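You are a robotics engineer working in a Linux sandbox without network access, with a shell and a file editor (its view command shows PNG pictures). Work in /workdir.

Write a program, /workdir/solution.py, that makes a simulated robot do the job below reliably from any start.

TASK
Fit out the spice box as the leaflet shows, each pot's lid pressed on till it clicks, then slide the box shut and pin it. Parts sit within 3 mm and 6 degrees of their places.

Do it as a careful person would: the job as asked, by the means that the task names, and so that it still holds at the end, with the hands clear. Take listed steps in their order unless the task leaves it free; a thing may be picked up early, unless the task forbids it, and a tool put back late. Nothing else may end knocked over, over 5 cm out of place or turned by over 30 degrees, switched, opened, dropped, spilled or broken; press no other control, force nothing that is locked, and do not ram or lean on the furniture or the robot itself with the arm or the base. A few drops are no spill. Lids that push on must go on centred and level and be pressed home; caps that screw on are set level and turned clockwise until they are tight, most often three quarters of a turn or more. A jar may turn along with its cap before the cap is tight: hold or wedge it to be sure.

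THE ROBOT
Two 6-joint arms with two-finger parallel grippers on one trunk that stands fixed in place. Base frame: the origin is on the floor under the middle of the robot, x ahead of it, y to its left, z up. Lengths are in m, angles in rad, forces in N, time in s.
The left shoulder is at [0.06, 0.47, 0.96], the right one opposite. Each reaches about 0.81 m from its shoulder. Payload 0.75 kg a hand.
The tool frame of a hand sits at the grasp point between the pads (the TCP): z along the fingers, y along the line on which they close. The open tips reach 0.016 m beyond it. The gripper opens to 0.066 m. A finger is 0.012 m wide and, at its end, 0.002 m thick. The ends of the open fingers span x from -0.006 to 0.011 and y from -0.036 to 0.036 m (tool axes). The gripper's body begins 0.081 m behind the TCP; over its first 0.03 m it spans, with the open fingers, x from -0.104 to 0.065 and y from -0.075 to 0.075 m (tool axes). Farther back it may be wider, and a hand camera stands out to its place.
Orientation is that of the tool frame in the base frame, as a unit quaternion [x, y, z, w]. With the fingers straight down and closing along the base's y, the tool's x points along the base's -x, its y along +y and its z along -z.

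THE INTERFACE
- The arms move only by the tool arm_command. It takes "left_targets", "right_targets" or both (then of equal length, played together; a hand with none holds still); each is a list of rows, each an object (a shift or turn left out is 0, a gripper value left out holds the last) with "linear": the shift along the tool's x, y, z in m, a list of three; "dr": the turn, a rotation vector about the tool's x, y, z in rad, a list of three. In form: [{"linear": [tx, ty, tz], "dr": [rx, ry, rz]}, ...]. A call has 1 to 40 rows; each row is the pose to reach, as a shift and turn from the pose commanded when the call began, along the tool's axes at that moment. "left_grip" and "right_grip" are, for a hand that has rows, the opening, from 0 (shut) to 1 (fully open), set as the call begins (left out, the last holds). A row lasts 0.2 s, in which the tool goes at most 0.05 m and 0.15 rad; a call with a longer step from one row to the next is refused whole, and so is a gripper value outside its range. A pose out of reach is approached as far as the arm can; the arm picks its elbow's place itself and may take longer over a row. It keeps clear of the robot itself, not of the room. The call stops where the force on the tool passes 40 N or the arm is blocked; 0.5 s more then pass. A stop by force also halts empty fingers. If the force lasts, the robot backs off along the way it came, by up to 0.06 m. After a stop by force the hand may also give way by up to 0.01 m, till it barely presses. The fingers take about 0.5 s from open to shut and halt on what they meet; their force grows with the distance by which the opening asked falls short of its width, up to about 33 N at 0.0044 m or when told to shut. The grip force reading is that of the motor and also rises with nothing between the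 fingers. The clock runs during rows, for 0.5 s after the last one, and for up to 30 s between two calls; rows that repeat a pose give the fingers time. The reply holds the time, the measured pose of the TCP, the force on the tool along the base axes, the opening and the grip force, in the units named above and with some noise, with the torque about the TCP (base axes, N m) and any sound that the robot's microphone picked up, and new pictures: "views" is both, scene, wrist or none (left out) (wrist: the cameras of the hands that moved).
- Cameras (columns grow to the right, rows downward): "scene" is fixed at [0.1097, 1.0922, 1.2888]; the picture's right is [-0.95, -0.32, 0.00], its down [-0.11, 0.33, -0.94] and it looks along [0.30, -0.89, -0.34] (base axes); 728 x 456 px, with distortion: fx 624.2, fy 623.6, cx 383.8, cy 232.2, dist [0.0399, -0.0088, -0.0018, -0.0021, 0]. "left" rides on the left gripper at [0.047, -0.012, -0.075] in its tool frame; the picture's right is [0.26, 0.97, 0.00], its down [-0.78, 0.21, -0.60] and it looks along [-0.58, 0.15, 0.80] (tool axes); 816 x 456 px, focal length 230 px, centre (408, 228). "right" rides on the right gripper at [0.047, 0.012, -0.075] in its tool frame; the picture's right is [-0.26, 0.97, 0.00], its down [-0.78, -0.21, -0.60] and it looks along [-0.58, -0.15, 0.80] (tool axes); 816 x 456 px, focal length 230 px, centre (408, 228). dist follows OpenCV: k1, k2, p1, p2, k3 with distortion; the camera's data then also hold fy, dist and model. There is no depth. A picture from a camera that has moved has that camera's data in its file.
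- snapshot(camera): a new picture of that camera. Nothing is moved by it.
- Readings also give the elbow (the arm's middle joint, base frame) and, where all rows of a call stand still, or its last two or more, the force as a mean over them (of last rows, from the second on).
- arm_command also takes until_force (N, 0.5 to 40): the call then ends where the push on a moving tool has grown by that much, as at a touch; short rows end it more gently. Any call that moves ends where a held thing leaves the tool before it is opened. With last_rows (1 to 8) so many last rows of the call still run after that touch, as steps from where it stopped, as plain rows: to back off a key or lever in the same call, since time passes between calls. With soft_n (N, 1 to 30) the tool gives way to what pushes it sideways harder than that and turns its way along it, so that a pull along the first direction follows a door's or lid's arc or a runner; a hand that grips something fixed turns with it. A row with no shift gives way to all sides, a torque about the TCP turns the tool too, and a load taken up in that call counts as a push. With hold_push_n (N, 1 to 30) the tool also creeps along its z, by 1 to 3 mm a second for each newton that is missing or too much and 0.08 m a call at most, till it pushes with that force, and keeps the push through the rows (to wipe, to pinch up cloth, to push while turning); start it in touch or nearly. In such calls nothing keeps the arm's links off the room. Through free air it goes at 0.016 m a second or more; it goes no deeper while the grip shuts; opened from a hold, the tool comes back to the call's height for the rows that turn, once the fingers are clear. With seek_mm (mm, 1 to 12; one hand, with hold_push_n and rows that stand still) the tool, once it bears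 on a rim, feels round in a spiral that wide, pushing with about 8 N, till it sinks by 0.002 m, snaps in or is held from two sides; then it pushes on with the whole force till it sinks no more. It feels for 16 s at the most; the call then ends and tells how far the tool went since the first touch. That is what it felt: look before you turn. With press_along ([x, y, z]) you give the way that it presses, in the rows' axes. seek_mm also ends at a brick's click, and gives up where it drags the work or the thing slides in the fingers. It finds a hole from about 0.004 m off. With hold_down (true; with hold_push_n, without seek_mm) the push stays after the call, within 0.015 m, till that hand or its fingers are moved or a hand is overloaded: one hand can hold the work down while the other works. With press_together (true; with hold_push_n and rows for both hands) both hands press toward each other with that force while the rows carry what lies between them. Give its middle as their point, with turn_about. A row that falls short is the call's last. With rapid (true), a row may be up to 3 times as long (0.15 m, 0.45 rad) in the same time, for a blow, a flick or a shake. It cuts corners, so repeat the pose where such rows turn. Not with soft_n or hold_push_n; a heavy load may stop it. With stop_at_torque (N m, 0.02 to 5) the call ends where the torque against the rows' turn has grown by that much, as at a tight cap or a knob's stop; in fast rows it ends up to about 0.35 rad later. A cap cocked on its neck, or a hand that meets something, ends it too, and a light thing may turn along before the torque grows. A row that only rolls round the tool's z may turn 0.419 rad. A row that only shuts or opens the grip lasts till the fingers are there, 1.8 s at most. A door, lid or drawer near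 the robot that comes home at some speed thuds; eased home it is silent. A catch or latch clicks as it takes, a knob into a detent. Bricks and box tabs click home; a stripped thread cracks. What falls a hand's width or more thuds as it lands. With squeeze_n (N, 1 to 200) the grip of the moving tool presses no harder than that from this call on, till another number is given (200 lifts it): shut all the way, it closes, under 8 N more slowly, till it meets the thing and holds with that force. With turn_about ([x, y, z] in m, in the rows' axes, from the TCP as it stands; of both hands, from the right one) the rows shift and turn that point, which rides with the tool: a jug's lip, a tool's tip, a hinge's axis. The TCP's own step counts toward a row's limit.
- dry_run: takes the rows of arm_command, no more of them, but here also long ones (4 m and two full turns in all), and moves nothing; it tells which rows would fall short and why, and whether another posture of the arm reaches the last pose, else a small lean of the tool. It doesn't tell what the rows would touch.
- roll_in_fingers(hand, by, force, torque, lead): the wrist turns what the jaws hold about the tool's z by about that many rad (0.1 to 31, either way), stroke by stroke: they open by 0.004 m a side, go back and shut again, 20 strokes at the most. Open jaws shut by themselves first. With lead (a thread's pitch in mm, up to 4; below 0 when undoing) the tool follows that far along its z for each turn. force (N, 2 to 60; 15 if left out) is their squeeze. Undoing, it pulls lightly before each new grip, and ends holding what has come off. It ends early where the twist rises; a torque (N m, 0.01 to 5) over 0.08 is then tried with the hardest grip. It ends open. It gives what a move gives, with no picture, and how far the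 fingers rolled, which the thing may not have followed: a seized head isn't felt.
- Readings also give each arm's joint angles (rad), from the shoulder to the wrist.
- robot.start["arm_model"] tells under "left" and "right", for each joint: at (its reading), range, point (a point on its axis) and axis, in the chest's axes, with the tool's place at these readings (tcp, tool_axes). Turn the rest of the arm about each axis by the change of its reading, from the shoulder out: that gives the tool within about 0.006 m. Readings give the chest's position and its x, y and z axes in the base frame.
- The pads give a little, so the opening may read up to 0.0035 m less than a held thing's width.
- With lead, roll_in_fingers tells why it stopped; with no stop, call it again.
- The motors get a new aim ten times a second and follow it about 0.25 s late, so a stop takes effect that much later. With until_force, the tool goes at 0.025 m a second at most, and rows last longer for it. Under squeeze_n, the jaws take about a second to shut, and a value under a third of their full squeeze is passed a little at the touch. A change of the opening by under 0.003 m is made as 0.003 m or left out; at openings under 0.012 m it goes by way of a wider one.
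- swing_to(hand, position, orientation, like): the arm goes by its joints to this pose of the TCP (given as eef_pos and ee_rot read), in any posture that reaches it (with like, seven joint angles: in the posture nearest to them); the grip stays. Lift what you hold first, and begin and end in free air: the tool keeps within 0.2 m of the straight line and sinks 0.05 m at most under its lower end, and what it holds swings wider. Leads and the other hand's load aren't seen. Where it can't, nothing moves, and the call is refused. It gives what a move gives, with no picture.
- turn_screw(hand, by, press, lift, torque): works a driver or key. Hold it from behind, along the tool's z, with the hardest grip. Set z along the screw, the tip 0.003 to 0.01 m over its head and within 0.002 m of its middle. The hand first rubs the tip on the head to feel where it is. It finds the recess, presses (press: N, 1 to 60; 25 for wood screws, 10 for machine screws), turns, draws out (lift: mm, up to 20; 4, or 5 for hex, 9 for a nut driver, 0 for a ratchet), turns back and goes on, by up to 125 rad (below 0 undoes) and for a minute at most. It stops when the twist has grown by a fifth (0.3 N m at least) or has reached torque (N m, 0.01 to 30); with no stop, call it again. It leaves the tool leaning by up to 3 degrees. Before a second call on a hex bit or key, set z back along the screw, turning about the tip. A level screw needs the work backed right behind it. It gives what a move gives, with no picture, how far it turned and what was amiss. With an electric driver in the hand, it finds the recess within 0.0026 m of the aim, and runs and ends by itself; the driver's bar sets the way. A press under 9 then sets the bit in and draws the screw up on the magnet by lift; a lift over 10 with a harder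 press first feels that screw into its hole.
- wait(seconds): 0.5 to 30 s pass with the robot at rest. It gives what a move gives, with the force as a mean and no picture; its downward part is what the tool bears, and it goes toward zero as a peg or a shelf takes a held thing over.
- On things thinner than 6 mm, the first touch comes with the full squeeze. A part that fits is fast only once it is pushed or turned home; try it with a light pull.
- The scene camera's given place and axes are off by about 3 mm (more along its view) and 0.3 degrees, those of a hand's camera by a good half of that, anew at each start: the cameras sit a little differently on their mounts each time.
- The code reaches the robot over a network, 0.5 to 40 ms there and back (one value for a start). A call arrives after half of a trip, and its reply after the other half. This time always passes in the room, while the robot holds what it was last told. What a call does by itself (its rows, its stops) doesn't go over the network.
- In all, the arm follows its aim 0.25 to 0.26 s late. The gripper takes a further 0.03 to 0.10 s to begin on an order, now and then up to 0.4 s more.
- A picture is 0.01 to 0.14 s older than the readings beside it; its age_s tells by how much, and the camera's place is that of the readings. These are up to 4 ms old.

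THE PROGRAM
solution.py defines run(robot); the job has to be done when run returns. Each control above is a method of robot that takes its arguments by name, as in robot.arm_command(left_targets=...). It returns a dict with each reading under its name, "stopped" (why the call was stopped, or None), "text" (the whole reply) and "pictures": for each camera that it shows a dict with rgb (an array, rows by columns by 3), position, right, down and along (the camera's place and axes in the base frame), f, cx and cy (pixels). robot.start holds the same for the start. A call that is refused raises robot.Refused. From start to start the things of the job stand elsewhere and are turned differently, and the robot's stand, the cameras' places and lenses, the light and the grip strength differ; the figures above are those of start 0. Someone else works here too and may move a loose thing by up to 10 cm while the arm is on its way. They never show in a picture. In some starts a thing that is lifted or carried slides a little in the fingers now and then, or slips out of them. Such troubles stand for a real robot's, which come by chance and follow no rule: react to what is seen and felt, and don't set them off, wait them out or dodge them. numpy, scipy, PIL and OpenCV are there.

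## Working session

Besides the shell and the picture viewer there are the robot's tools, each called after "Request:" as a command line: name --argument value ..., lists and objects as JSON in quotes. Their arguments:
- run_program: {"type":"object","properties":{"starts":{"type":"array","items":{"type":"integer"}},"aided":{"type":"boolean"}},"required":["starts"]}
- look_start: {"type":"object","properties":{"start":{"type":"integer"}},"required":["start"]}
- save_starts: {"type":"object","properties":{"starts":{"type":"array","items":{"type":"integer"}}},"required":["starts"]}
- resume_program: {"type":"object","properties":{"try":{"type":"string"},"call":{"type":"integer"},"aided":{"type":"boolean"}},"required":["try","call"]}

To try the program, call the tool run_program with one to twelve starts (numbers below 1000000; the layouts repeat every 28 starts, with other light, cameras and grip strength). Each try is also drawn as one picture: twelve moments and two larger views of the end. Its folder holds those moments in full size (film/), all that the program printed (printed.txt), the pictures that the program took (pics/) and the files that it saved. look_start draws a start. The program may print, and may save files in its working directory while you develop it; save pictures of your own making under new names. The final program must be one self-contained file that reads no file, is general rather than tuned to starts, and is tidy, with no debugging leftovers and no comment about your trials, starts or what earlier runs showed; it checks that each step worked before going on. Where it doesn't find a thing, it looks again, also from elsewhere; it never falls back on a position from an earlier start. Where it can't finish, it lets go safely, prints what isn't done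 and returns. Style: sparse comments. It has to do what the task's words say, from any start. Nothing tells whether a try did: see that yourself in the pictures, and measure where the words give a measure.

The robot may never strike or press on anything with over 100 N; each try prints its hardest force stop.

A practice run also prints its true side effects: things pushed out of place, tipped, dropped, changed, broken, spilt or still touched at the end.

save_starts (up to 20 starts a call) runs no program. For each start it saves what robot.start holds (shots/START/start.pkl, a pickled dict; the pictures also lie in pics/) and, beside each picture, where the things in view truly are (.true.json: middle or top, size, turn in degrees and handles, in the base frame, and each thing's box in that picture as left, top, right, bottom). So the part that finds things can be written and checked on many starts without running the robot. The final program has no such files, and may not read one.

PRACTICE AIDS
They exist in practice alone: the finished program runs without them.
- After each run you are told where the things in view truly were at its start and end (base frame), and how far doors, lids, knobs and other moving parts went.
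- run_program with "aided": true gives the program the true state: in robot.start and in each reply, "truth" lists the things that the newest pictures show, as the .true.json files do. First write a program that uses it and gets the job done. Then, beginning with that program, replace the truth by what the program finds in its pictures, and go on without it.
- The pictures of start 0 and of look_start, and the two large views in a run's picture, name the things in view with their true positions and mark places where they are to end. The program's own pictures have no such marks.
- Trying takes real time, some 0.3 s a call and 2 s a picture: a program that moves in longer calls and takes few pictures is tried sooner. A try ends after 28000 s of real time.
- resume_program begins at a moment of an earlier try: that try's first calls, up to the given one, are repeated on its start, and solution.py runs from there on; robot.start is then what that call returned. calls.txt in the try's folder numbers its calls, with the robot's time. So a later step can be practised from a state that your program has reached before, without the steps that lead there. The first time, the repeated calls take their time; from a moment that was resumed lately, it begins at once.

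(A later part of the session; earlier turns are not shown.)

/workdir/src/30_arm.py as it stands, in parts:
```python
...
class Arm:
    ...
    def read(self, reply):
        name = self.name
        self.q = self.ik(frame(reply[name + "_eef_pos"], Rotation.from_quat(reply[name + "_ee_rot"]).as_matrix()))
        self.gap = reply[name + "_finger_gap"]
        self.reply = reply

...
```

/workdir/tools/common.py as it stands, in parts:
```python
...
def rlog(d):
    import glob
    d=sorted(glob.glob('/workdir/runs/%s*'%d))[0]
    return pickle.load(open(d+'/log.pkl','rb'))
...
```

```bash
cd /workdir && cat src/60_job.py
```

```text
# ---------------------------------------------------------------- the job

FLOOR, GROOVE, RIM, LID_ON_POT = 0.0063, 0.057, 0.0687, 0.026
SHUT = upright(0.0025, 0, GROOVE)
PINNED = upright(0.0665, 0, 0.044)
OUTSIDE = shifted(SHUT, (0.15, 0, 0.0025))
NOSE = (-0.071, 0, 0)
SKEW = 0.35
WALL_TOPS = np.array([T @ turn for T in (upright(0, -0.0665, RIM), upright(0, 0.0665, RIM), upright(-0.069, 0, RIM, np.pi / 2))
                      for turn in TURNS[::12]])

# Grips to fit each kind of thing with.
FIT = {
    "divider": [Grip((-x * np.cos(flip), 0, 29), flip, lean, 4, 20, 12, x * 0.02) for x in (16, 24) for flip in FLIPS for lean in LEANS[:4]],
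    "pot": [Grip((0, y, 28.5), 0, lean, 4, 16, 8, tight=-1, turns=TURNS) for y in (-23, 23) for lean in LEANS[:2]],
    "pot lid": CARRY["pot lid"][:2],
    "sliding lid": [Grip((64, 0, 10 + 4 * lean), side * np.pi / 2, lean, 14, 30, 24, 2.0 * (side > 0)) for side in (-1, 1) for lean in LEANS[:2]],
    "pin": [pin_grip(0, -0.6, roll) for roll in (0, -0.1, 0.1)]}


def cell(colour, z, out=0.032):
    x, y = COLOUR_CELLS[colour]
    return upright(-0.0025 + out * x, out * y, z)


class Job(Mover):
    def __init__(self, robot):
        super().__init__(robot)
        self.box, self.waiting = self.things["box"], []

    def get_ready(self):
        world, rack = self.world, self.things["rack"]
        self.survey()
        for thing in (rack, self.box):
            self.find(thing)
        rack.shape = rack_shape(False)
        for name, x in (("lower divider", -0.02), ("upper divider", 0.02)):
            T = rack.pose @ upright(x, 0, 0, np.pi / 2)
            world.lay(self.things[name], (*T[:2, 3], yaw_of(T)), 0.002, 0.01)
            self.things[name].trust = 3

    def station(self, poses):
        """How hard it is for the right hand to work on the box at these poses."""
        arm = self.right
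        far = np.linalg.norm(poses[:, :2, 3] - arm.shoulder[:2], axis=1)
        cost, near = 20 * far, far < 0.55
        ends = poses[near, None] @ [SHUT, OUTSIDE]
        slide = np.min([arm.strain(ends @ grip.tool).max(1) + grip.cost for grip in FIT["sliding lid"]], 0)
        pin = arm.strain(poses[near, None] @ PINNED @ TURNS[::2] @ FIT["pin"][0].tool).min(1)
        overhang = self.world.on_table(ends[:, 1:, :3, 3]) < 0.03
        cost[near] = np.minimum(cost[near], 15 * np.maximum(far[near] - 0.46, 0) + slide + 0.5 * pin + overhang)
        return cost + 4 * np.maximum(-0.3 - poses[:, 1, 3], 0)

    def stow(self, thing, reserved):
        return self.relocate(thing, self.station, reserved=reserved) if thing is self.box else super().stow(thing, reserved)

    def arrange(self):
        """Know where everything is, and have the box where the right hand can work on it."""
        for thing in self.world.things:
            if not thing.known:
                self.find(thing)
        loaded = len(self.family(self.box)) > 1
        for _ in range(8):
            if loaded and self.station(self.box.pose[None])[0] < 4 or not self.relocate(self.box, self.station, gain=0.7):
                return

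    def fetch(self, thing, seats):
        """Get a thing into the right hand with a grip that suits one of the seats in the box."""
        arm, grips = self.right, FIT[thing.kind]
        if arm.held:
            if not self.box.known:
                self.find(self.box)
            if self.best_seat(seats) is not None:
                return
            self.put_back(arm)
        for _ in range(10):
            self.arrange()
            way, _ = self.plan(thing, self.ways(thing, grips, [arm]), self.box.pose @ seats)
            self.note("fetch", thing.name, way and (round(way.cost, 2), round(way.grip.cost, 2)))
            if thing in self.loose() and (way is None or way.cost > 2) and self.bring(thing):
                continue
            if way is None:
                self.find(thing)
                break
            if self.take(thing, way):
                return self.lift(arm)
        raise Trouble(f"the {thing.name} could not be taken")

    def bring(self, thing):
        grips = FIT[thing.kind]
        hand = apply(grips[0].tool, hand_points(grips[0].opening))
        low = hand[apply(thing.rests[0], hand)[:, 2] < 0.075] if thing.turns else hand[:0]
        return self.relocate(thing, lambda poses: self.ease(poses, grips, [self.right]), low, gain=0.5)

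    def best_seat(self, seats):
        arm = self.right
        _, k = self.plan(arm.held, [Way(0, arm, arm.hold, None)], self.box.pose @ seats)
        return None if k is None else seats[k]

    def hover(self, seats, height):
        """Carry the held thing to above the best of the seats, with the box in sight; returns that seat."""
        arm, box = self.right, self.box
        for _ in range(4):
            planned, seat = box.pose, self.best_seat(seats)
            if seat is None:
                break
            self.travel(arm, self.hand_for(arm, planned @ seat, height))
            if box not in self.look(arm, [box]).seen:
                self.find(box)
            elif within(planned, box.pose, 0.008, 0.1):
                return seat
        raise Trouble(f"the {arm.held.name} could not be brought over the box")

    def watch(self, seat):
        """Look while the held thing may be touching the box; returns how far it is from its seat."""
        self.world.loosen(self.box, 0.6 * MM, 0.005)
        view = self.look(self.right, [self.box])
        self.note("rel", self.offset(seat) * 1000, self.box in view.seen, self.box.place * 1000)
        return self.offset(seat)

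    def offset(self, seat):
        return twist(inv(self.box.pose @ seat) @ self.right.held.pose)

    def insert(self, seats, heights, play, guided=0, asides=(0, 0, 1.5, -1.5), skewed=0):
        """Lower the held thing into the box in stages (mm), looking between them; returns the seat.

        It is lined up to within `play` until it is in touch with its guides; below `guided` it may stay stuck.
        Each new try aims a little aside. In the first `skewed` stages it is turned, to pass between the walls with room to spare.
        """
        arm, box = self.right, self.box
        for aside in asides:
            seat = self.hover(seats, heights[0] * MM)
            line = shifted(seat, aside * play * MM * unit((box.pose[:3, :3].T @ arm.pose[:3, 0]) * (1, 1, 0)))
            turned = max((line @ upright(0, 0, 0, yaw) for yaw in (-SKEW, SKEW)), key=lambda T: arm.room(self.hand_for(arm, box.pose @ T, 0.05)))
            stages = [above(turned if k <= skewed and skewed else line, height * MM) for k, height in enumerate(heights)]
            for k, stage in enumerate(stages[1:]):
                for _ in range(3):
                    sank = self.steer(arm, box.pose @ stage, side=0.7 * play * MM, height=2.5 * MM)
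                    off = self.watch(above(stage, seat[2, 3] - stage[2, 3])) / MM
                    if not sank or off[2] < guided or np.abs(off[:2]).max() < play and np.abs(off[3:5]).max() < 25:
                        break
                if not sank and off[2] > guided or off[2] < guided and np.abs(off[:2]).max() > 4.5:
                    self.note("stuck")
                    break
                if not sank or stage is stages[-1]:
                    return seat
            for stage in stages[k::-1]:
                self.steer(arm, box.pose @ stage, side=1.5 * MM, height=3 * MM)
            arm.fresh = True
        raise Trouble(f"the {arm.held.name} does not go in")

    def press(self, seat, forces, until_heard=False):
        """Push the held thing down on to its seat, harder and harder; returns how high it stays."""
        arm, heard = self.right, self.right.heard
        goal = self.hand_for(arm, self.box.pose @ seat)
        for force in forces:
            arm.push(goal, -force * UP)
            self.note("push", force, arm.error(goal) * 1000)
            if until_heard and arm.heard > heard:
                break
        arm.push(goal, 0 * UP)
        return self.watch(seat)[2]

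    def leave(self, seat):
        """Let go of the held thing in the box, where it settles at the height of its seat."""
        thing = self.right.held
        self.let_go(self.right, self.box)
        thing.local = frame((*thing.local[:2, 3], seat[2, 3]), seat[:3, :3])

    def confirm(self, thing, seat, play):
        """Check that a part sits in its seat, from several sides if need be."""
        wanted = [self.box, thing]
        for k in range(4):
            if k:
                thing.put_in(self.box, seat)
            seen = self.inspect(thing.pose[:2, 3], wanted) if k else self.look(self.right, wanted).seen
            self.note("confirm", thing.name, thing in seen, (thing.local[:3, 3] - seat[:3, 3]) * 1000)
            if thing in seen and np.linalg.norm((thing.local - seat)[:2, 3]) < play:
                return
        raise Trouble(f"the {thing.name} is not in its place")

    def level(self, seats):
        """Stand the held divider on a wall of the box, which levels it in the fingers and shows how deep it hangs."""
        arm, box, divider = self.right, self.box, self.right.held
        arm.rise(max(TABLE + RIM + 0.04 - divider.pose[2, 3], 0))
        seat = self.best_seat(seats)
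        parallel = WALL_TOPS if seat is None else WALL_TOPS[WALL_TOPS[:, :3, 0] @ seat[:3, 0] > 0.9]
        wall = self.hover(WALL_TOPS if self.best_seat(parallel) is None else parallel, 0.035)
        self.steer(arm, above(box.pose @ wall, 0.008), side=1.0 * MM, height=3 * MM)
        self.watch(wall)
        arm.grip(0, squeeze=6)
        arm.push(self.hand_for(arm, box.pose @ wall), -4 * UP)
        arm.grip(0)
        self.watch(wall)
        hand = inv(box.pose @ wall) @ arm.pose
        slip = apply(hand, PAD) - apply(inv(divider.local), PAD)
        if abs(slip[2]) > 8 * MM:
            raise Trouble(f"the {divider.name} missed the wall")
        self.note("level", slip * 1000, twist(frame(-PAD) @ inv(hand) @ frame(slip * (1, 1, 0)) @ inv(divider.local) @ frame(PAD)) * 1000)
        divider.local = arm.taken = between_pads(inv(hand) @ frame(slip * (1, 1, 0)) @ inv(arm.taken)) @ arm.taken
        arm.rise(0.018)

    def tamp(self, divider, seat):
        """Push a divider that hangs in its guides home with the fingertips."""
        arm = self.right
        tips = [seat @ Grip((0, 0, 41), yaw, 0, 0, 0, 0).tool for yaw in (np.pi / 2, -np.pi / 2)]
        tips = min(tips, key=lambda T: arm.strain(self.box.pose @ T))
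        self.travel(arm, above(self.box.pose @ tips, 0.055), 0.02)
        self.look(arm, [self.box])
        goal = self.box.pose @ tips
        arm.move(goal, step=0.005)
        arm.push(goal, -10 * UP)
        high = -arm.error(goal)[2]
        self.note("tamp", high * 1000)
        arm.rise(HOVER)
        if high > 4 * MM:
            raise Trouble(f"the {divider.name} does not go down")

    def fit_divider(self, name, yaw):
        divider, seats = self.things[name], upright(-0.0025, 0, FLOOR, yaw) @ TURNS[::12]
        if divider.holder is self.box:
            self.tamp(divider, seats[0])
        else:
            again = self.right.held is divider
            self.fetch(divider, seats)
            if again:
                self.level(seats)
            seat = self.insert(seats, (80, 70, 46, 45, 36, 24, 10), 1.0, 47, [0], 2)
            if self.offset(seat)[2] > 15 * MM or self.press(seat, (2, 5, 8)) > 3 * MM or self.askew:
                raise Trouble(f"the {name} does not go down")
            self.leave(seat)
        self.confirm(divider, seats[0], 3 * MM)

    def set_pot(self, colour):
        pot, seats = self.things[f"{colour} pot"], cell(colour, FLOOR, 0.0335) @ TURNS
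        if pot.holder is not self.box:
            self.fetch(pot, seats)
            seat = self.insert(seats, (80, 45, 10), 2.0)
            self.right.move(self.hand_for(self.right, self.box.pose @ seat, -0.001), step=0.005)
            self.leave(seat)
        self.confirm(pot, seats[0], 8 * MM)

    def press_lid(self, colour):
        arm, box, pot, lid = self.right, self.box, self.things[f"{colour} pot"], self.things[f"{colour} pot lid"]
        if lid.holder is box:
            return self.confirm(lid, cell(colour, FLOOR + LID_ON_POT), 8 * MM)
        seats = upright(*pot.local[:2, 3], FLOOR + LID_ON_POT) @ TURNS
        self.fetch(lid, seats)
        heard = arm.heard
        seat = self.insert(seats, (55, 30, 10, 3), 1.2)
        if self.press(seat, (8, 14, 20, 26), True) > 1.5 * MM and arm.heard == heard:
            raise Trouble(f"the {lid.name} did not click")
        arm.origin = None
        seat = frame(cell(colour, FLOOR + LID_ON_POT)[:3, 3], seat[:3, :3])
        for _ in range(3):
            if np.hypot(*self.offset(seat)[:2]) > 0.9 * MM:
                self.steer(arm, box.pose @ above(seat, self.offset(seat)[2]), side=0.5 * MM)
                self.watch(seat)
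        self.leave(seat)
        pot.local = upright(*lid.local[:2, 3], FLOOR)
        self.confirm(lid, seat, 2.5 * MM)

    def advance(self, x, z=0.0):
        """Move the held sliding lid along the grooves until it is x short of shut; False if the box gives way instead."""
        self.steer(self.right, self.box.pose @ shifted(SHUT, (x, 0, z)), NOSE, side=1.0 * MM, height=1.0 * MM)
        return self.watch(SHUT)[0] < x + 3.5 * MM

    def thread(self):
        """Get the held sliding lid's nose into the grooves."""
        for z in np.array([2.5, 1.5, 3.5, 0.5, 4.5]) * MM:
            self.hover(OUTSIDE[None], 0.0)
            if all(self.advance(x, z - sink * MM) for x, sink in ((0.147, 0), (0.143, 0), (0.135, 1), (0.12, 2))):
                return
            self.advance(0.15, z)
        raise Trouble("the sliding lid does not go into its grooves")

    def shove(self, cover):
        """Push the sliding lid home with a finger behind its bar: held fast, it would bind in the grooves."""
        arm, box = self.right, self.box
        way, _ = self.plan(cover, self.ways(cover, FIT[cover.kind], [arm], self.family(box)), box.pose @ SHUT[None])
        if way is None:
            raise Trouble("the sliding lid is out of reach")
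        tool = above(way.grip.tool, 3 * MM)
        self.travel(arm, above(cover.pose @ tool, 0.02), MAX_GAP)
        self.look(arm, [box])
        arm.move(cover.pose @ tool)
        for short, step in ((0.006, 0.008), (-0.007, 0.003)):
            goal = box.pose @ shifted(SHUT, (short + 0.007 - MAX_GAP / 2, 0, 0)) @ tool
            arm.move(goal, step=step)
            self.note("shove", arm.error(goal) * 1000)
        arm.move(arm.pose @ frame(0.012 * tool[0, :3]))
        arm.rise(HOVER)
        cover.put_in(box, SHUT)
        self.world.loosen(box, 2 * MM, 0.01)

    def slide_shut(self):
        cover, self.box.shape = self.things["sliding lid"], box_shape()
        if cover.holder is not self.box:
            self.fetch(cover, OUTSIDE[None])
            self.thread()
            self.right.origin = None
            if self.advance(0.09):
                self.advance(0.06)
            self.leave(SHUT)
        self.shove(cover)
        self.confirm(cover, SHUT, 2.2 * MM)
        cover.local, self.box.shape = SHUT, box_shape(shut=True)

    def pin_it(self):
        arm, pin = self.right, self.things["pin"]
        if pin.holder is not self.box:
            self.fetch(pin, PINNED @ TURNS)
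            seat = self.insert(PINNED @ TURNS, (50, 37, 34, 23, 12, 2), 1.1, 22)
            if self.press(seat, (2, 5)) > 4 * MM and self.press(seat, (10, 15)) > 4 * MM:
                self.put_back(arm)
                self.slide_shut()
                raise Trouble("the pin does not go down")
            self.leave(seat)
        pin.local = PINNED
        self.confirm(pin, PINNED, 4 * MM)

    def recover(self):
        """Get the hands clear after a mishap, and empty but for a divider, which is safest where it is."""
        for arm in self.arms:
            if arm.held and arm.origin is None:
                self.let_go(arm, self.box)
            if arm.emptied:
                arm.held.lose()
                arm.held = None
            if arm.held and arm.held.kind != "divider":
                self.put_back(arm)
            elif arm.pose[2, 3] < TABLE + 0.13:
                arm.rise(HOVER)

    def persist(self, step, *arguments):
        """Try a step until it works; returns the last trouble if it does not."""
        for _ in range(8):
            try:
                self.recover()
                return step(*arguments)
            except Trouble as trouble:
                last = trouble
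                self.note("TROUBLE", trouble)
        return last

    def withdraw(self):
        for arm in self.arms:
            if arm.held:
                self.put_back(arm)
            self.park(arm)

    def steps(self):
        steps = [("find the parts", self.get_ready),
                 ("fit the lower divider", self.fit_divider, "lower divider", 0),
                 ("fit the upper divider", self.fit_divider, "upper divider", np.pi / 2)]
        steps += [(f"set in the {colour} pot", self.set_pot, colour) for colour in COLOUR_CELLS]
        steps += [(f"press on the {colour} lid", self.press_lid, colour) for colour in COLOUR_CELLS]
        return steps + [("slide the box shut", self.slide_shut), ("pin it", self.pin_it)]


def run(robot):
    job = Job(robot)
    steps = job.steps()
    for k, (_, *step) in enumerate(steps):
        trouble = job.persist(*step)
        if trouble:
            print(f"Gave up: {trouble}. Not done: {', '.join(name for name, *_ in steps[k:])}.")
            break
    job.persist(job.withdraw)
```

```bash
cd /workdir && sed -n 75,125p src/40_world.py; cat tools/dev.py; cat tools/build.py; cat tools/dv.py; cat tools/off.py; cat tools/brief.sh; cat whole.py; cat tools/sub.py
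```

```text
        self.cov[thing.index], self.cov[:, thing.index] = 0, 0
        self.loosen(thing, shift, turn)

    def occluders(self, view, but):
        back = inv(view.camera)
        return [(t.shape, back @ t.pose) for t in self.things if t.known and t is not but]

    def relative(self, view, thing):
        """The thing's pose in the camera frame, and its derivative by the filter's state."""
        T, arm = thing.pose, view.arm
        J = arm.jacobian(view.q + arm.offset)
        G = np.zeros((6, len(self.cov)))
        G[:, arm.index] = -J
        G[:3, arm.index] -= np.cross(J[3:].T, T[:3, 3] - arm.fk(view.q + arm.offset)[:3, 3]).T
        G[:2, thing.index] = np.c_[np.eye(2), np.cross(UP, T[:3, 3] - thing.place)[:2]]
        G[5, thing.index.stop - 1] = 1
        return inv(view.camera) @ T, np.vstack([T[:3, :3].T @ G[:3], T[:3, :3].T @ G[3:]])

    def misfit(self, X, shape):
        """Covariance of the errors in one picture that don't average out."""
        middle = apply(X, shape.middle)
        far, size = np.linalg.norm(middle), np.linalg.norm(shape.high - shape.low)
        ray, pixel = X[:3, :3].T @ unit(middle), far / FOCAL
        C = spread(*[0.2 * MM + 0.3 * pixel] * 3, *[0.002 + 0.8 * pixel / size] * 3)
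        C[:3, :3] += np.outer(ray, ray) * (far * (0.003 + 0.9 * pixel / size)) ** 2
        return C

    def absorb(self, view, thing, match):
        soften = np.linalg.inv(np.eye(6) + match.info @ self.misfit(match.X, thing.shape))
        info, gone = soften @ match.info, 0
        for _ in range(3):
            X, G = self.relative(view, thing)
            gain = self.cov @ G.T @ np.linalg.inv(np.eye(6) + info @ G @ self.cov @ G.T)
            total = gain @ (soften @ match.pull + info @ (np.dot(G, gone + np.zeros(len(self.cov))) - twist(inv(match.X) @ X)))
            for arm in self.arms:
                arm.offset = arm.offset + (total - gone)[arm.index]
            for other in self.things:
                if other.place is not None:
                    other.place = other.place + (total - gone)[other.index]
            gone = total
        self.cov = self.cov - gain @ info @ G @ self.cov
        self.cov = (self.cov + self.cov.T) / 2

    def in_view(self, view, thing):
        """The share of the thing's edges that this picture should show."""
        X = inv(view.camera) @ thing.pose
        if np.linalg.norm(X[:3, 3]) > 0.5:
            return 0.0
        P, _, sure = thing.shape.edges(inv(X)[:3, 3])
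        return view.visible(X, P[sure], self.occluders(view, thing)).mean()

import pickle, traceback, time
np.set_printoptions(suppress=True,linewidth=170,precision=1)
class Tap:
    def __init__(s,robot): s.r=robot; s.start=robot.start; s.Refused=robot.Refused; s.log=[]; s.tag=''; s.n=0
    def __getattr__(s,k):
        def f(**kw):
            rep=getattr(s.r,k)(**kw); s.n+=1; s.log.append((s.tag,{a:b for a,b in rep.items() if a!='pictures'},{'call':k}))
            odd=[l for l in rep['text'].split('\n') if not l.startswith(('clock','left','right','chest')) and l.strip()]
            if odd or rep['stopped']: NOTE('   >>',rep['stopped'],odd)
            return rep
        return f
    def dump(s): pickle.dump((s.start,s.log,VIEWS),open('log.pkl','wb'))
VIEWS=[]; TAP=[]
def NOTE(*w):
    with open('notes.txt','a') as f: print('[%d v%d]'%(TAP[0].n,len(VIEWS)-1),*w,file=f)
Hands.note=World.note=lambda s,*w:NOTE(*w)
_look=Hands.look
def look(s,arm,*a,**k):
    VIEWS.append(None); v=_look(s,arm,*a,**k); b=inv(v.camera)
    VIEWS[-1]=dict(png=cv2.imencode('.png',v.rgb)[1],hand=arm.name,q=v.q,offset=arm.offset,mount=arm.mount,gap=arm.gap,tone=arm.table_tone,X={t.name:b@t.pose for t in s.world.things if t.known},held=arm.held and arm.held.name,seen=[t.name for t in v.seen],n=TAP[0].n,truth=arm.reply.get('truth'))
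    return v
Hands.look=look
def tapped(fn):
    def run(robot):
        r=Tap(robot); TAP[:]=[r]; t0=time.time()
        try: fn(r)
        except Exception: NOTE(traceback.format_exc()); print(traceback.format_exc()[-400:])
        finally: NOTE('real %.0f s'%(time.time()-t0)); r.dump()
    return run

RESUME=None
def CHECK(H,name):
    ref=lambda o:('@',o.name) if isinstance(o,(Thing,Arm)) else ('G',dict(o.__dict__)) if isinstance(o,Grip) else None if isinstance(o,tuple) else o
    pack=lambda o,skip:{k:ref(v) for k,v in o.__dict__.items() if k not in skip}
    S=dict(start={k:v for k,v in H.robot.start.items() if k in('arm_model','chest position') or k.startswith(('left','right'))},n=TAP[0].n,
      things={t.name:pack(t,('shape','rests','least','turns','sides','in_hand','in_box')) for t in H.world.things},arms={a.name:pack(a,('robot',))|{'reply':{k:v for k,v in a.reply.items() if k not in('pictures','arm_model')}} for a in H.arms},
      world=pack(H.world,('arms','things')),job=pack(H,('robot','left','right','arms','world','things')))
    pickle.dump(S,open('ck_%s.pkl'%name,'wb')); NOTE('CHECK',name)
def BEGIN(robot,cls):
    if RESUME is None: return cls(robot)
    import base64
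    S=pickle.loads(base64.b64decode(RESUME)); robot.start=S['start']; robot.n=S['n']; H=cls(robot); N={**H.things,'left':H.left,'right':H.right}
    def val(v):
        if isinstance(v,tuple) and len(v)==2 and isinstance(v[0],str):
            if v[0]=='@': return N[v[1]]
            if v[0]=='G': g=Grip.__new__(Grip); g.__dict__.update(v[1]); return g
        return v
    for o,d in [(N[k],d) for k,d in {**S['things'],**S['arms']}.items()]+[(H.world,S['world']),(H,S['job'])]:
        for k,v in d.items(): setattr(o,k,val(v))
    if H.at: H.things['rack'].shape=rack_shape(False)
    return H
import sys,glob,base64,pickle
s=''.join(open(f).read().rstrip('\n')+'\n\n\n' for f in sorted(glob.glob('/workdir/src/*.py'))).rstrip('\n')+'\n'
for f in sys.argv[1:]:
    if f.endswith('.pkl'):
        f=glob.glob(f)[0]; b=open(f,'rb').read(); s+='\nRESUME=%r\n'%base64.b64encode(b); print('resume',f.split('/')[-2],'call',pickle.loads(b)['n'])
    else: s+='\n\n'+open(f).read()
open('/workdir/solution.py','w').write(s); compile(s,'solution.py','exec'); print(len(s.split('\n')),'lines')
exec(open('/workdir/tools/lib.py').read())
def devviews(run):
    st,L,VS=rlog(run); th={t.name:t for t in make_things()}; out=[]
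    for d in VS:
        if d is None: out.append(None); continue
        a=Arm(Fake(st),d['hand']); a.q,a.offset,a.mount,a.gap,a.table_tone=d['q'],d['offset'],d['mount'],d['gap'],d['tone']
        v=View(a,cv2.imdecode(d['png'],1)); v.d=d; out.append(v)
    return st,L,out,th
def ribs(gap=2.4,t=2,z1=39,z2=45,mouth=4.5,deep=5,cx=-2.5):
    L=[]
    for k in range(4):
        R=rot((0,0,k*np.pi/2))
        for s in (-1,1):
            x=62-deep
            P=[(x,s*gap,6.3),(x,s*gap,z1),(x,s*mouth,z2),(x,s*(mouth+t),z2-.8),(x,s*(gap+t),z1),(x,s*(gap+t),6.3)]
            l=outline(*P)+[((x,s*mouth,z2),(62,s*mouth,z2)),((x,s*(mouth+t),z2-.8),(62,s*(mouth+t),z2-.8))]
            L+=[np.array(e)@R.T+(cx,0,0) for e in l]
    return Shape(L,step=1.2)
exec(open('/workdir/tools/lib.py').read()); exec(open('/workdir/tools/dev.py').read())
import base64
NOTE=print; Hands.note=lambda s,*w:print(*w)
def restore(f):
    global RESUME
    RESUME=base64.b64encode(open(glob.glob('/workdir/runs/'+f)[0],'rb').read()); return BEGIN(Fake(None),Job)
# brief.sh RUN FROM TO
awk "/===== $2/,/===== $3/" /workdir/runs/$1/notes.txt | grep -v CHECK | sed -E 's/ +/ /g; s/\[ /[/g; s/ (True|False) \[[^]]*\]$/ \1/' | cut -c1-150
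@tapped
def run(robot):
    job=BEGIN(robot,Job); steps=job.steps(); first=getattr(job,'at',0)
    for k,(name,*step) in list(enumerate(steps))[first:]:
        job.at=k; NOTE('=====',name); CHECK(job,'%02d'%k)
        trouble=job.persist(*step)
        if trouble:
            print('GAVE UP',name,trouble); break
    job.persist(job.withdraw)
    print('troubles:',[l.split('TROUBLE')[1].strip() for l in open('notes.txt') if 'TROUBLE' in l])
def sub(f,a,b):
    import glob
    f=glob.glob('/workdir/src/%s*'%f)[0]; s=open(f).read(); assert s.count(a)==1,(f,a,s.count(a)); open(f,'w').write(s.replace(a,b))
def cut(f,a,b,new):
    import glob
    f=glob.glob('/workdir/src/%s*'%f)[0]; s=open(f).read(); assert s.count(a)==1,(f,a,s.count(a)); i=s.index(a); j=s.index(b,i+1) if b else len(s); open(f,'w').write(s[:i]+new+s[j:])
```

```bash
cd /workdir && cat tools/show.py; cat tools/sim.py; ls runs | tail -30; ls runs/022_start133
```

```text
exec(open('/workdir/tools/lib.py').read())
def devviews(run):
    st,L,VS=rlog(run); th={t.name:t for t in make_things()}; out=[]
    for d in VS:
        if d is None: out.append(None); continue
        a=Arm(Fake(st),d['hand']); a.q,a.offset,a.mount,a.gap,a.table_tone=d['q'],d['offset'],d['mount'],d['gap'],d['tone']
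        v=View(a,cv2.imdecode(d['png'],1)); v.d=d; out.append(v)
    return st,L,out,th
if __name__=='__main__':
    st,L,V,th=devviews(sys.argv[1]); ims=[]; plain='-p' in sys.argv; full='-f' in sys.argv
    for k in [int(a) for a in sys.argv[2:] if a[0]!='-' or a[1].isdigit()]:
        v=V[k]; it=[] if plain else [(th[n].shape,X) for n,X in v.d['X'].items()]
        im=draw(v,it,1,.7,mask=False) if full else draw(v,it,2,.7,crop=((408,150),820,600),mask=False)
        cv2.putText(im,'v%d'%k,(5,20),0,.7,(255,255,255),2); ims.append(im)
    save('a',grid(ims,2))
"""kinematic dry run of the planner: python3 tools/sim.py [-v] [-m] layouts"""
exec(open('/workdir/tools/lib.py').read())
from multiprocessing import Pool
import traceback
cv2.setNumThreads(1)
STANDS={14:(.729,-.18,0),19:(.768,.057,1),20:(.759,-.15,3),3:(.774,-.108,-2),1:(.807,-.18,1),2:(.778,-.13,-6),5:(.756,-.23,5),6:(.818,-.142,1),7:(.774,-.083,1),10:(.765,-.161,-3),11:(.824,-.12,0),12:(.827,-.075,1),22:(.768,-.067,4),24:(.755,-.086,-5)}
VERB='-v' in sys.argv; MOVE='-m' in sys.argv
class V: pass
def one(seed):
    i=seed%28; st,th=load(i); rng=np.random.default_rng(seed); log=[]; pics=[]; cnt=dict(calls=0,looks=0,takes=0,moved=0)
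    tr=truth_of([t for t in th.values()]); 
    class R: start=st; Refused=KeyError
    def send(s,aims,gap=None,**o):
        q=aims[-1].copy()
        for _ in range(5): q=aims[-1]+s.sag(q)
        s.q=q; s.sent=aims[-1]; cnt['calls']+=1
        if gap is not None: s.gap=gap or J.width-.0012
    def follow(s,path,gap=None): send(s,[path[-1]-s.sag(path[-1])],gap)
    def push(s,T,f,rows=4): s.heard+=1; follow(s,[s.ik(T)])
    Arm.send=send; Arm.follow=follow; Arm.trim=lambda *a,**k:None; Arm.push=push
    class S(Job):
        def note(s,*w):
            if w[0] in('relocate','TROUBLE','fetch','MOVED'): log.append(' '.join(str(x) for x in w))
        def look(s,arm,seek=(),gap=None):
            v=V(); v.felt=True; cnt['looks']+=1
            if MOVE and len(seek)==1 and seek[0].place is not None and seek[0].kind in CARRY and rng.random()<.04 and not arm.held:
                t=seek[0]
                for _ in range(50):
                    a=rng.uniform(0,7); p=t.place+np.r_[rng.uniform(.04,.1)*heading(a)[:2],rng.uniform(-.5,.5)*bool(t.turns)]; P=footprint(t.points(t.lying(p)))
                    if s.world.on_table(P)>.01 and all(distance_from(o.points(),P)>.015 for o in s.world.things if o.place is not None and o is not t) and s.world.clearance(P+TABLE*UP,s.world.things)>.01:
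                        t.place=p; s.note('MOVED',t.name,p*1000); cnt['moved']+=1; break
            v.seen=[t for t in s.world.things if t.known]; return v
        def travel(s,arm,goal,gap=None):
            try: return super().travel(arm,goal,gap)
            except Trouble:
                log.append('  NOWAY %s from %s z %.3f to %s z %.3f up %s held %s'%(arm.name,arm.q,arm.pose[2,3],arm.ik(goal),goal[2,3],arm.ik(above(goal,.1)),arm.held and arm.held.name)); raise
        def take(s,t,way):
            s.width=way.grip.width; cnt['takes']+=1; snap(t,way); return super().take(t,way)
        def survey(s):
            w=s.world; xs=sorted(tuple(t['centre'][:2]) for n,t in th.items() if 'divider' in n); c=np.mean(xs,0)
            for t in w.things:
                if t.name in tr and t.name!='rack':
                    k=tr[t.name]; w.lay(t,(*k['centre'][:2],(k['yaw']+(-90 if t.name=='pin' else 0))*DEG),.001,.01)
            w.lay(s.things['rack'],(*c,0),.001,.01); w.corner=c-(.255,.28)
            x,y,a=STANDS.get(i,(c[0]+.215,c[1]+.2,0)); w.stand=upright(x,y,TABLE,a*DEG)@frame((-.0965,0,0))
    def snap(t=None,way=None):
        I=np.full((250,420,3),255,'u1'); f=lambda P:np.int32(np.c_[(0.45-P[:,1])*380,(0.9-P[:,0])*380]); w=J.world
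        for o in w.things:
            if o.known: cv2.polylines(I,[cv2.convexHull(f(o.points()))],True,{'red':(255,0,0),'green':(0,160,0),'blue':(0,0,255),'yellow':(200,200,0)}.get(o.name.split()[0],(0,0,0)),1+(o.kind=='pot'))
            if o.known and o.name in('box','sliding lid'): cv2.polylines(I,[f(apply(o.pose,[(0,0,0),(.07,0,0)]))],False,(255,0,255))
        cv2.polylines(I,[f(apply(w.stand,[(0,-.21,0),(0,.21,0)])),f(np.array([(.9,w.corner[1]),w.corner,(w.corner[0],.45)]))],False,(120,120,120))
        if way:
            Q=apply(t.pose@way.turn@way.grip.tool,hand_points(way.grip.opening)); cv2.polylines(I,[cv2.convexHull(f(Q[Q[:,2]<TABLE+.075]))],True,(255,140,0)); cv2.putText(I,'%s %s'%(t.name,way.arm.name),(5,15),0,.45,(0,0,0))
        pics.append(I)
    J=S(R); t0=time.time(); res='ok'
    try:
        for name,*step in J.steps():
            log.append('== '+name); tr_=J.persist(*step)
            if tr_: res='FAIL %s: %s'%(name,tr_); break
        J.withdraw()
    except Exception: res='EXC '+traceback.format_exc()
    snap()
    if VERB: save('a',grid(pics[:20],4)); print('\n'.join(log))
    open('/workdir/v/sim%d.txt'%seed,'w').write('\n'.join(log))
    return '%d %s %.0fs %s box moves %d troubles %d box %s'%(seed,res,time.time()-t0,cnt,sum(l.startswith('relocate box') and 'None' not in l for l in log),sum('TROUBLE' in l for l in log),np.round(J.box.pose[:2,3]*1000).tolist()+[round(yaw_of(J.box.pose)/DEG)])
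if __name__=='__main__':
    a=[int(x) for x in sys.argv[1:] if x[0]!='-'] or range(28)
    for o in (map(one,a) if len(a)==1 else Pool(2).imap(one,a)): print(o,flush=True)
018_start85
019_start112
019_start113
019_start114
019_start115
019_start116
019_start117
019_start118
019_start119
019_start120
019_start121
019_start122
019_start123
020_start124
020_start125
020_start126
020_start127
020_start128
020_start129
021_start129
022_start130
022_start131
022_start132
022_start133
022_start134
022_start135
022_start136
022_start137
022_start138
022_start139
calls.txt
ck_00.pkl
ck_01.pkl
ck_02.pkl
film
film.png
log.pkl
notes.txt
pics
printed.txt
solution.py
```

```bash
cd /workdir && grep -l "left the tool\|slipped out" runs/*/notes.txt; for f in $(grep -l "left the tool\|slipped out" runs/*/notes.txt); do echo "--- $f"; grep -B4 -m1 "left the tool\|slipped out" $f | sed -E 's/ +/ /g' | cut -c1-170; done; echo; grep -h "track box" runs/02*/notes.txt runs/019*/notes.txt | grep '\[.*\]$' | grep -v False | sed -E 's/ +/ /g' | head -40
```

```text
runs/022_start133/notes.txt
runs/022_start135/notes.txt
runs/022_start137/notes.txt
--- runs/022_start133/notes.txt
[115 v43] take upper divider True [ 0.1 -0.3 0. 0. 0. 0.5]
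[120 v43] err [ 0.4 0. -0.5 0.6 1.4 -0.9]
[121 v43] gap 2.9 [ 0.7 0.3 -1. -2.1 -1.4 -0.8]
[123 v44] feel upper divider q 0.70 0.71 seen 0.32 gap 2.9 [ -1.4 0.3 0.5 4. -0.4 -13.5]
[124 v44] >> stopped in row 5 (right hand): the held thing left the tool; the commanded pose is now the measured one ['stopped in row 5 (right hand): the held thing left 
--- runs/022_start135/notes.txt
[557 v156] take sliding lid True [-0.1 -0.1 0. 0. 0. -0.3]
[562 v156] err [-2.2 -0.7 -0.8 -1.8 14.2 1.7]
[563 v156] gap 13.5 [-1.4 -1.1 -1.1 -0.5 10. 1.8]
[565 v157] feel sliding lid q 0.82 0.82 seen 0.58 gap 13.5 [-1.5 -0.1 1.6 -0.1 -4.9 -2.4]
[566 v157] >> stopped in row 26 (right hand): the held thing left the tool; the commanded pose is now the measured one ['stopped in row 26 (right hand): the held thing le
--- runs/022_start137/notes.txt
[569 v166] take sliding lid True [-0.2 0.3 0. 0. 0. -3.7]
[573 v167] take sliding lid True [-0. 0.4 0. 0. 0. -4.2]
[577 v167] err [ -0.3 -0. -0.3 4.1 -2.2 -11. ]
[578 v167] gap 13.6 [-1. -0.2 -0.6 2.3 -0. -9. ]
[579 v167] >> stopped in row 4 (right hand): the held thing left the tool; the commanded pose is now the measured one ['stopped in row 4 (right hand): the held thing left

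[528 v163] track box q 0.83 seen 0.26 like 0.39 [-3.6 -2.7 -2.6 0.3 1.3 0.7]
[190 v60] track box q 0.85 seen 0.55 like 1.00 [ 0.1 1.2 -0.7 14.9 1.4 1.3]
[369 v109] track box q 0.78 seen 0.39 like 0.57 [ 0.6 -5.2 -4.1 2.2 -1.5 0.6]
[258 v75] track box q 0.83 seen 0.49 like 0.84 [-1. 6. 0.1 -2.1 2.1 -5.5]
[268 v77] track box q 0.84 seen 0.51 like 1.00 [ -3.1 4.4 0.1 1.7 -1.6 -36.1]
[187 v61] track box q 0.80 seen 0.55 like 0.98 [ 0.1 -3.1 0.5 7.5 -0.7 0.8]
[320 v97] track box q 0.79 seen 0.48 like 1.00 [-0.6 1.8 0.9 1.2 -4.3 -1. ]
[362 v108] track box q 0.79 seen 0.56 like 0.98 [ 0.3 4.7 0.9 4.9 -3. -1.6]
[319 v97] track box q 0.83 seen 0.26 like 0.85 [-4. 0.5 -0.1 -0.6 3.5 2. ]
[132 v49] track box q 0.79 seen 0.51 like 0.99 [ -0.2 -1.3 0.1 0.8 2.2 -186. ]
[134 v50] track box q 0.79 seen 0.49 like 1.00 [ -1.5 0.5 -0.2 1.2 1.1 -127.3]
[434 v132] track box q 0.89 seen 0.16 like 1.00 [ 8.7 -0.4 2.2 11.9 2.6 -1.2]
[476 v143] track box q 0.85 seen 0.67 like 1.00 [-10.2 -0.6 0.6 3. 1. 3.7]
[621 v180] track box q 0.82 seen 0.35 like 0.71 [-27.9 -1. 0.1 -0.7 1.9 -15.2]
[635 v185] track box q 0.82 seen 0.34 like 0.72 [-28.1 -1.2 0.3 -2.3 4.9 -9.3]
[641 v188] track box q 0.89 seen 0.52 like 1.00 [-9.6 -0.5 0.5 -0.9 -0.1 -0.7]
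[649 v190] track box q 0.82 seen 0.35 like 0.76 [-28.7 -0.2 0.2 -1.4 3.8 -10.7]
[663 v195] track box q 0.77 seen 0.35 like 0.72 [-27.2 -2.5 -1.3 -0.6 -5.7 -12.6]
[707 v196] track box q 0.84 seen 0.36 like 0.87 [ 2. 4.1 1.2 -6.8 -10.9 21.5]
[710 v197] track box q 0.77 seen 0.49 like 1.00 [-13.4 -3. -3.2 -6. 9.1 -13. ]
[610 v167] track box q 0.88 seen 0.28 like 0.81 [-3.8 1. -2.2 2.5 -7.5 -1.4]
[613 v168] track box q 0.92 seen 0.33 like 1.00 [-5.9 -1. 0.8 -1.6 -5.6 -1.2]
[639 v177] track box q 0.96 seen 0.45 like 1.00 [-8.9 1.5 1.3 2.9 4.6 -1.5]
[666 v184] track box q 0.86 seen 0.39 like 1.00 [-6.2 -0.4 2.2 -3.4 -0. 0.4]
[636 v174] track box q 0.95 seen 0.28 like 0.95 [-10.3 -1.3 -0.6 3.8 -9.9 5.4]
```

```bash
cd /workdir && export OMP_NUM_THREADS=1 OPENBLAS_NUM_THREADS=1 && cat tools/lib.py && python3 - <<'E'
exec(open('/workdir/tools/lib.py').read())
for r,n in (('022_start133',124),('022_start135',566),('022_start137',579),('019_start112',560)):
    st,L,VS=rlog(r)
    print(r)
    for k in range(n-5,n+1):
        d=L[k][1]; print(k+1,L[k][2]['call'],round(d['clock'],1),np.round(np.array(d['right_eef_pos'])*1000),d['right_finger_gap'],d['right_grip_force'],d['right_force'],d['stopped'])
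E
```

```text
import sys,glob,time
sys.path.insert(0,'/workdir/tools')
for f in sorted(glob.glob('/workdir/src/*.py')): exec(compile(open(f).read(),f,'exec'))
from common import *
np.set_printoptions(suppress=True,linewidth=170,precision=2)
class Fake:
    def __init__(s,st): s.start=st
def draw(view,items,s=2,gam=.8,crop=None,mask=True):
    """items: (shape,X[,others])"""
    im=cv2.resize(((view.rgb/255.)**gam*255).astype('u1'),None,fx=s,fy=s,interpolation=cv2.INTER_CUBIC)
    if mask:
        m=cv2.resize(view.free,None,fx=s,fy=s,interpolation=cv2.INTER_NEAREST); cv2.drawContours(im,cv2.findContours(m,cv2.RETR_LIST,cv2.CHAIN_APPROX_NONE)[0],-1,(255,0,255),1)
    for it in items:
        sh,X=it[:2]; P,T,_=sh.edges(inv(X)[:3,3]); ok=view.visible(X,P,[(sh,X)]+[o[:2] for o in items if o is not it])
        for q in project(apply(X,P[ok])): cv2.circle(im,tuple(np.round(((q+.5)*s-.5)*16).astype(int)),12,(0,255,255),-1,cv2.LINE_AA,4)
    if crop is not None:
        c,w,h=crop; x=int(np.clip(c[0]*s-w/2,0,im.shape[1]-w)); y=int(np.clip(c[1]*s-h/2,0,im.shape[0]-h)); im=im[y:y+h,x:x+w]
    return im
def cov(*s): return np.diag(np.array(s,float)**2)
def shapefit(views,maker,par,free,iters=8):
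    """views: [view,X]"""
    par=dict(par); m=len(free)
    for it in range(iters):
        sh=maker(**par); H=np.eye(m+6*len(views)); H[m:,m:]*=1e3; g=np.zeros(len(H)); rs=[]
        alt=[maker(**{**par,k:par[k]+1e-4}) for k in free]
        for j,(v,X,*oth) in enumerate(views):
            eye=inv(X)[:3,3]; P,T,_=sh.edges(eye); ok=v.visible(X,P,[(sh,X)]+oth); C=apply(X,P[ok])
            n,J3=image_motion(X[:3,:3],C,T[ok]@X[:3,:3].T); off,w=v.peaks(project(C),n,3)
            e=w*np.exp(-.5*(off/(1.5 if it<iters/2 else .7))**2); k=e.argmax(1); r=np.arange(len(k)); ww=e[r,k]; o=off[r,k]
            J=np.zeros((len(k),len(H))); J[:,m+6*j:m+6*j+6]=np.c_[J3,np.cross(P[ok],J3)]
            for i,a in enumerate(alt):
                P2,_,_=a.edges(eye)
                if len(P2)==len(P): J[:,i]=((P2-P)[ok]*J3).sum(1)/1e-4
            H+=J.T@(ww[:,None]*J); g+=J.T@(ww*o); rs.append(ww.mean())
        d=np.linalg.solve(H,g)
        for i,k in enumerate(free): par[k]+=d[i]
        for j,v in enumerate(views): v[1]=v[1]@nudge(d[m+6*j:m+6*j+6])
    print({k:round(float(v),2) for k,v in par.items()},np.round(rs,2))
    return par
def truth_of(T):
    out={}
    for t in T:
        n=t['name']
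        n={'spice box':'box','locking pin':'pin'}.get(n,n).replace('spice pot','pot')
        if 'rack' in n: n='rack'
        if 'sliding' in n: n='sliding lid'
        out[n]=t
    return out
def drawworld(w,v,s=1,**k):
    b=inv(v.camera); return draw(v,[(t.shape,b@t.pose) for t in w.things if t.known],s,**k)
def survey_data(run):
    st,L=rlog(run); A={h:Arm(Fake(st),h) for h in('left','right')}; T=list(st['truth'])
    S=[(list(r['pictures'])[0],r) for tag,r,c in L if tag=='survey']
    for h,r in S: T+=r['truth']
    for h,a in A.items(): calibrate_camera(a,[(st['pictures'][h]['rgb'],.0661)])
    return st,A,S,truth_of(T[::-1]),T
def truth_world(A,tr,T,i):
    w=World(list(A.values()),make_things()); th={t.name:t for t in w.things}
    for t in w.things:
        if t.name in tr and t.name!='rack':
            c=tr[t.name]; w.lay(t,(*c['centre'][:2],(c['yaw']+(-90 if t.name=='pin' else 0))*DEG),.003 if t.name=='pin' else .0005,.008)
    xs=sorted({tuple(t['centre'][:2]) for t in T if 'divider' in t['name']})
    w.lay(th['rack'],(*np.mean(xs,0),0),.0005,.002)
    th['lower divider'].put_in(th['rack'],upright(-.02,0,.006,np.pi/2)); th['upper divider'].put_in(th['rack'],upright(.02,0,.006,np.pi/2))
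    return w,th
RUNS=sorted(d.split('/')[-1] for d in glob.glob('/workdir/runs/00[78]_*'))
022_start133
120 arm_command 239.5 [ 574. -372.  789.] 0.0198 0.0 [14.7, 3.0, -3.5] None
121 arm_command 241.2 [ 574. -372.  790.] 0.0029 32.8 [6.8, 1.7, -0.1] None
122 arm_command 242.6 [ 574. -373.  809.] 0.0029 32.9 [1.2, 0.2, -5.9] None
123 arm_command 243.3 [ 574. -373.  811.] 0.0029 33.1 [0.4, 0.0, -5.1] None
124 arm_command 245.4 [ 573. -373.  868.] 0.0 26.5 [-3.3, -0.8, -0.7] stopped in row 5 (right hand): the held thing left the tool; the commanded pose is now the measured one
125 swing_to 246.2 [ 572. -373.  868.] 0.0 25.4 [1.9, -0.1, -0.4] None
022_start135
562 arm_command 979.3 [ 384. -500.  764.] 0.0304 0.1 [5.0, -2.3, -5.1] None
563 arm_command 981.0 [ 384. -499.  764.] 0.0135 33.4 [0.8, -1.2, -0.1] None
564 arm_command 982.4 [ 384. -499.  786.] 0.0135 32.8 [0.4, -0.7, -5.1] None
565 arm_command 983.1 [ 385. -499.  786.] 0.0135 33.1 [1.2, -0.4, -6.3] None
566 arm_command 989.7 [325. -88. 847.] 0.0 23.2 [-0.6, -1.8, -0.4] stopped in row 26 (right hand): the held thing left the tool; the commanded pose is now the measured one
567 swing_to 990.4 [325. -88. 847.] 0.0 23.2 [-0.1, 0.4, -0.3] None
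022_start137
575 arm_command 1010.4 [ 437. -313.  761.] 0.0304 0.1 [-0.5, -1.3, 3.4] None
576 arm_command 1011.3 [ 437. -312.  763.] 0.0304 0.0 [-0.7, 0.4, -5.8] None
577 arm_command 1012.3 [ 438. -312.  763.] 0.0304 0.0 [0.2, -0.1, -3.7] None
578 arm_command 1014.0 [ 439. -312.  764.] 0.0136 33.0 [0.8, 0.8, -0.1] None
579 arm_command 1016.1 [ 439. -312.  786.] 0.0 22.9 [-1.5, -1.2, -0.6] stopped in row 4 (right hand): the held thing left the tool; the commanded pose is now the measured one
580 swing_to 1016.8 [ 439. -312.  786.] 0.0 22.5 [-3.2, -0.5, -0.4] None
019_start112
556 arm_command 976.6 [ 417. -188.  822.] 0.0137 24.2 [2.9, 1.5, -2.5] None
557 arm_command 977.4 [ 417. -187.  822.] 0.0137 23.9 [3.8, 2.4, -3.0] None
558 arm_command 980.2 [ 426. -219.  822.] 0.0137 24.6 [7.5, 8.3, -2.7] None
559 arm_command 981.2 [ 427. -220.  823.] 0.0137 24.4 [6.3, 7.4, -3.0] None
560 arm_command 982.2 [ 428. -222.  823.] 0.0137 23.7 [4.8, 6.2, -2.1] None
561 arm_command 983.0 [ 428. -224.  822.] 0.0137 23.7 [2.5, 3.2, -1.3] None
```

```bash
cd /workdir && export OMP_NUM_THREADS=1 OPENBLAS_NUM_THREADS=1 && python3 - <<'E'
exec(open('/workdir/tools/lib.py').read())
import os
for r in sorted(os.listdir('runs')):
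    if r[:3] in('019','020','022'):
        try: st,L,VS=rlog(r)
        except Exception as e: print(r,e); continue
        g=np.array([d['right_grip_force'] for _,d,_ in L]); print(r,np.percentile(g[g>10],[20,50,90]).round(1), end=' | ')
E
python3 tools/show.py 022_start133 45 46 47 48 -f -p
```

```text
019_start112 [23.7 24.  24.4] | 019_start113 [32.8 33.  33.5] | 019_start114 [32.8 33.  33.3] | 019_start115 [32.7 33.  33.4] | 019_start116 [28.7 29.  29.4] | 019_start117 [32.7 32.9 33.3] | 019_start118 [21.7 22.  22.4] | 019_start119 [32.8 33.  33.3] | 019_start120 [32.8 33.  33.3] | 019_start121 [19.7 20.1 20.4] | 019_start122 [24.8 25.  25.4] | 019_start123 [27.8 28.  28.4] | 020_start124 [32.8 33.  33.3] | 020_start125 [32.7 33.  33.4] | 020_start126 [32.7 33.  33.3] | 020_start127 [20.8 21.  21.4] | 020_start128 [32.7 33.  33.4] | 020_start129 [32.7 33.  33.4] | 022_start130 [22.7 23.  23.4] | 022_start131 [21.7 22.  22.4] | 022_start132 [32.8 33.  33.4] | 022_start133 [32.6 32.9 33.3] | 022_start134 [21.7 22.  22.4] | 022_start135 [32.7 33.  33.4] | 022_start136 [32.7 33.  33.4] | 022_start137 [32.7 33.  33.4] | 022_start138 [23.8 24.  24.4] | 022_start139 [32.7 33.  33.4] | 
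```

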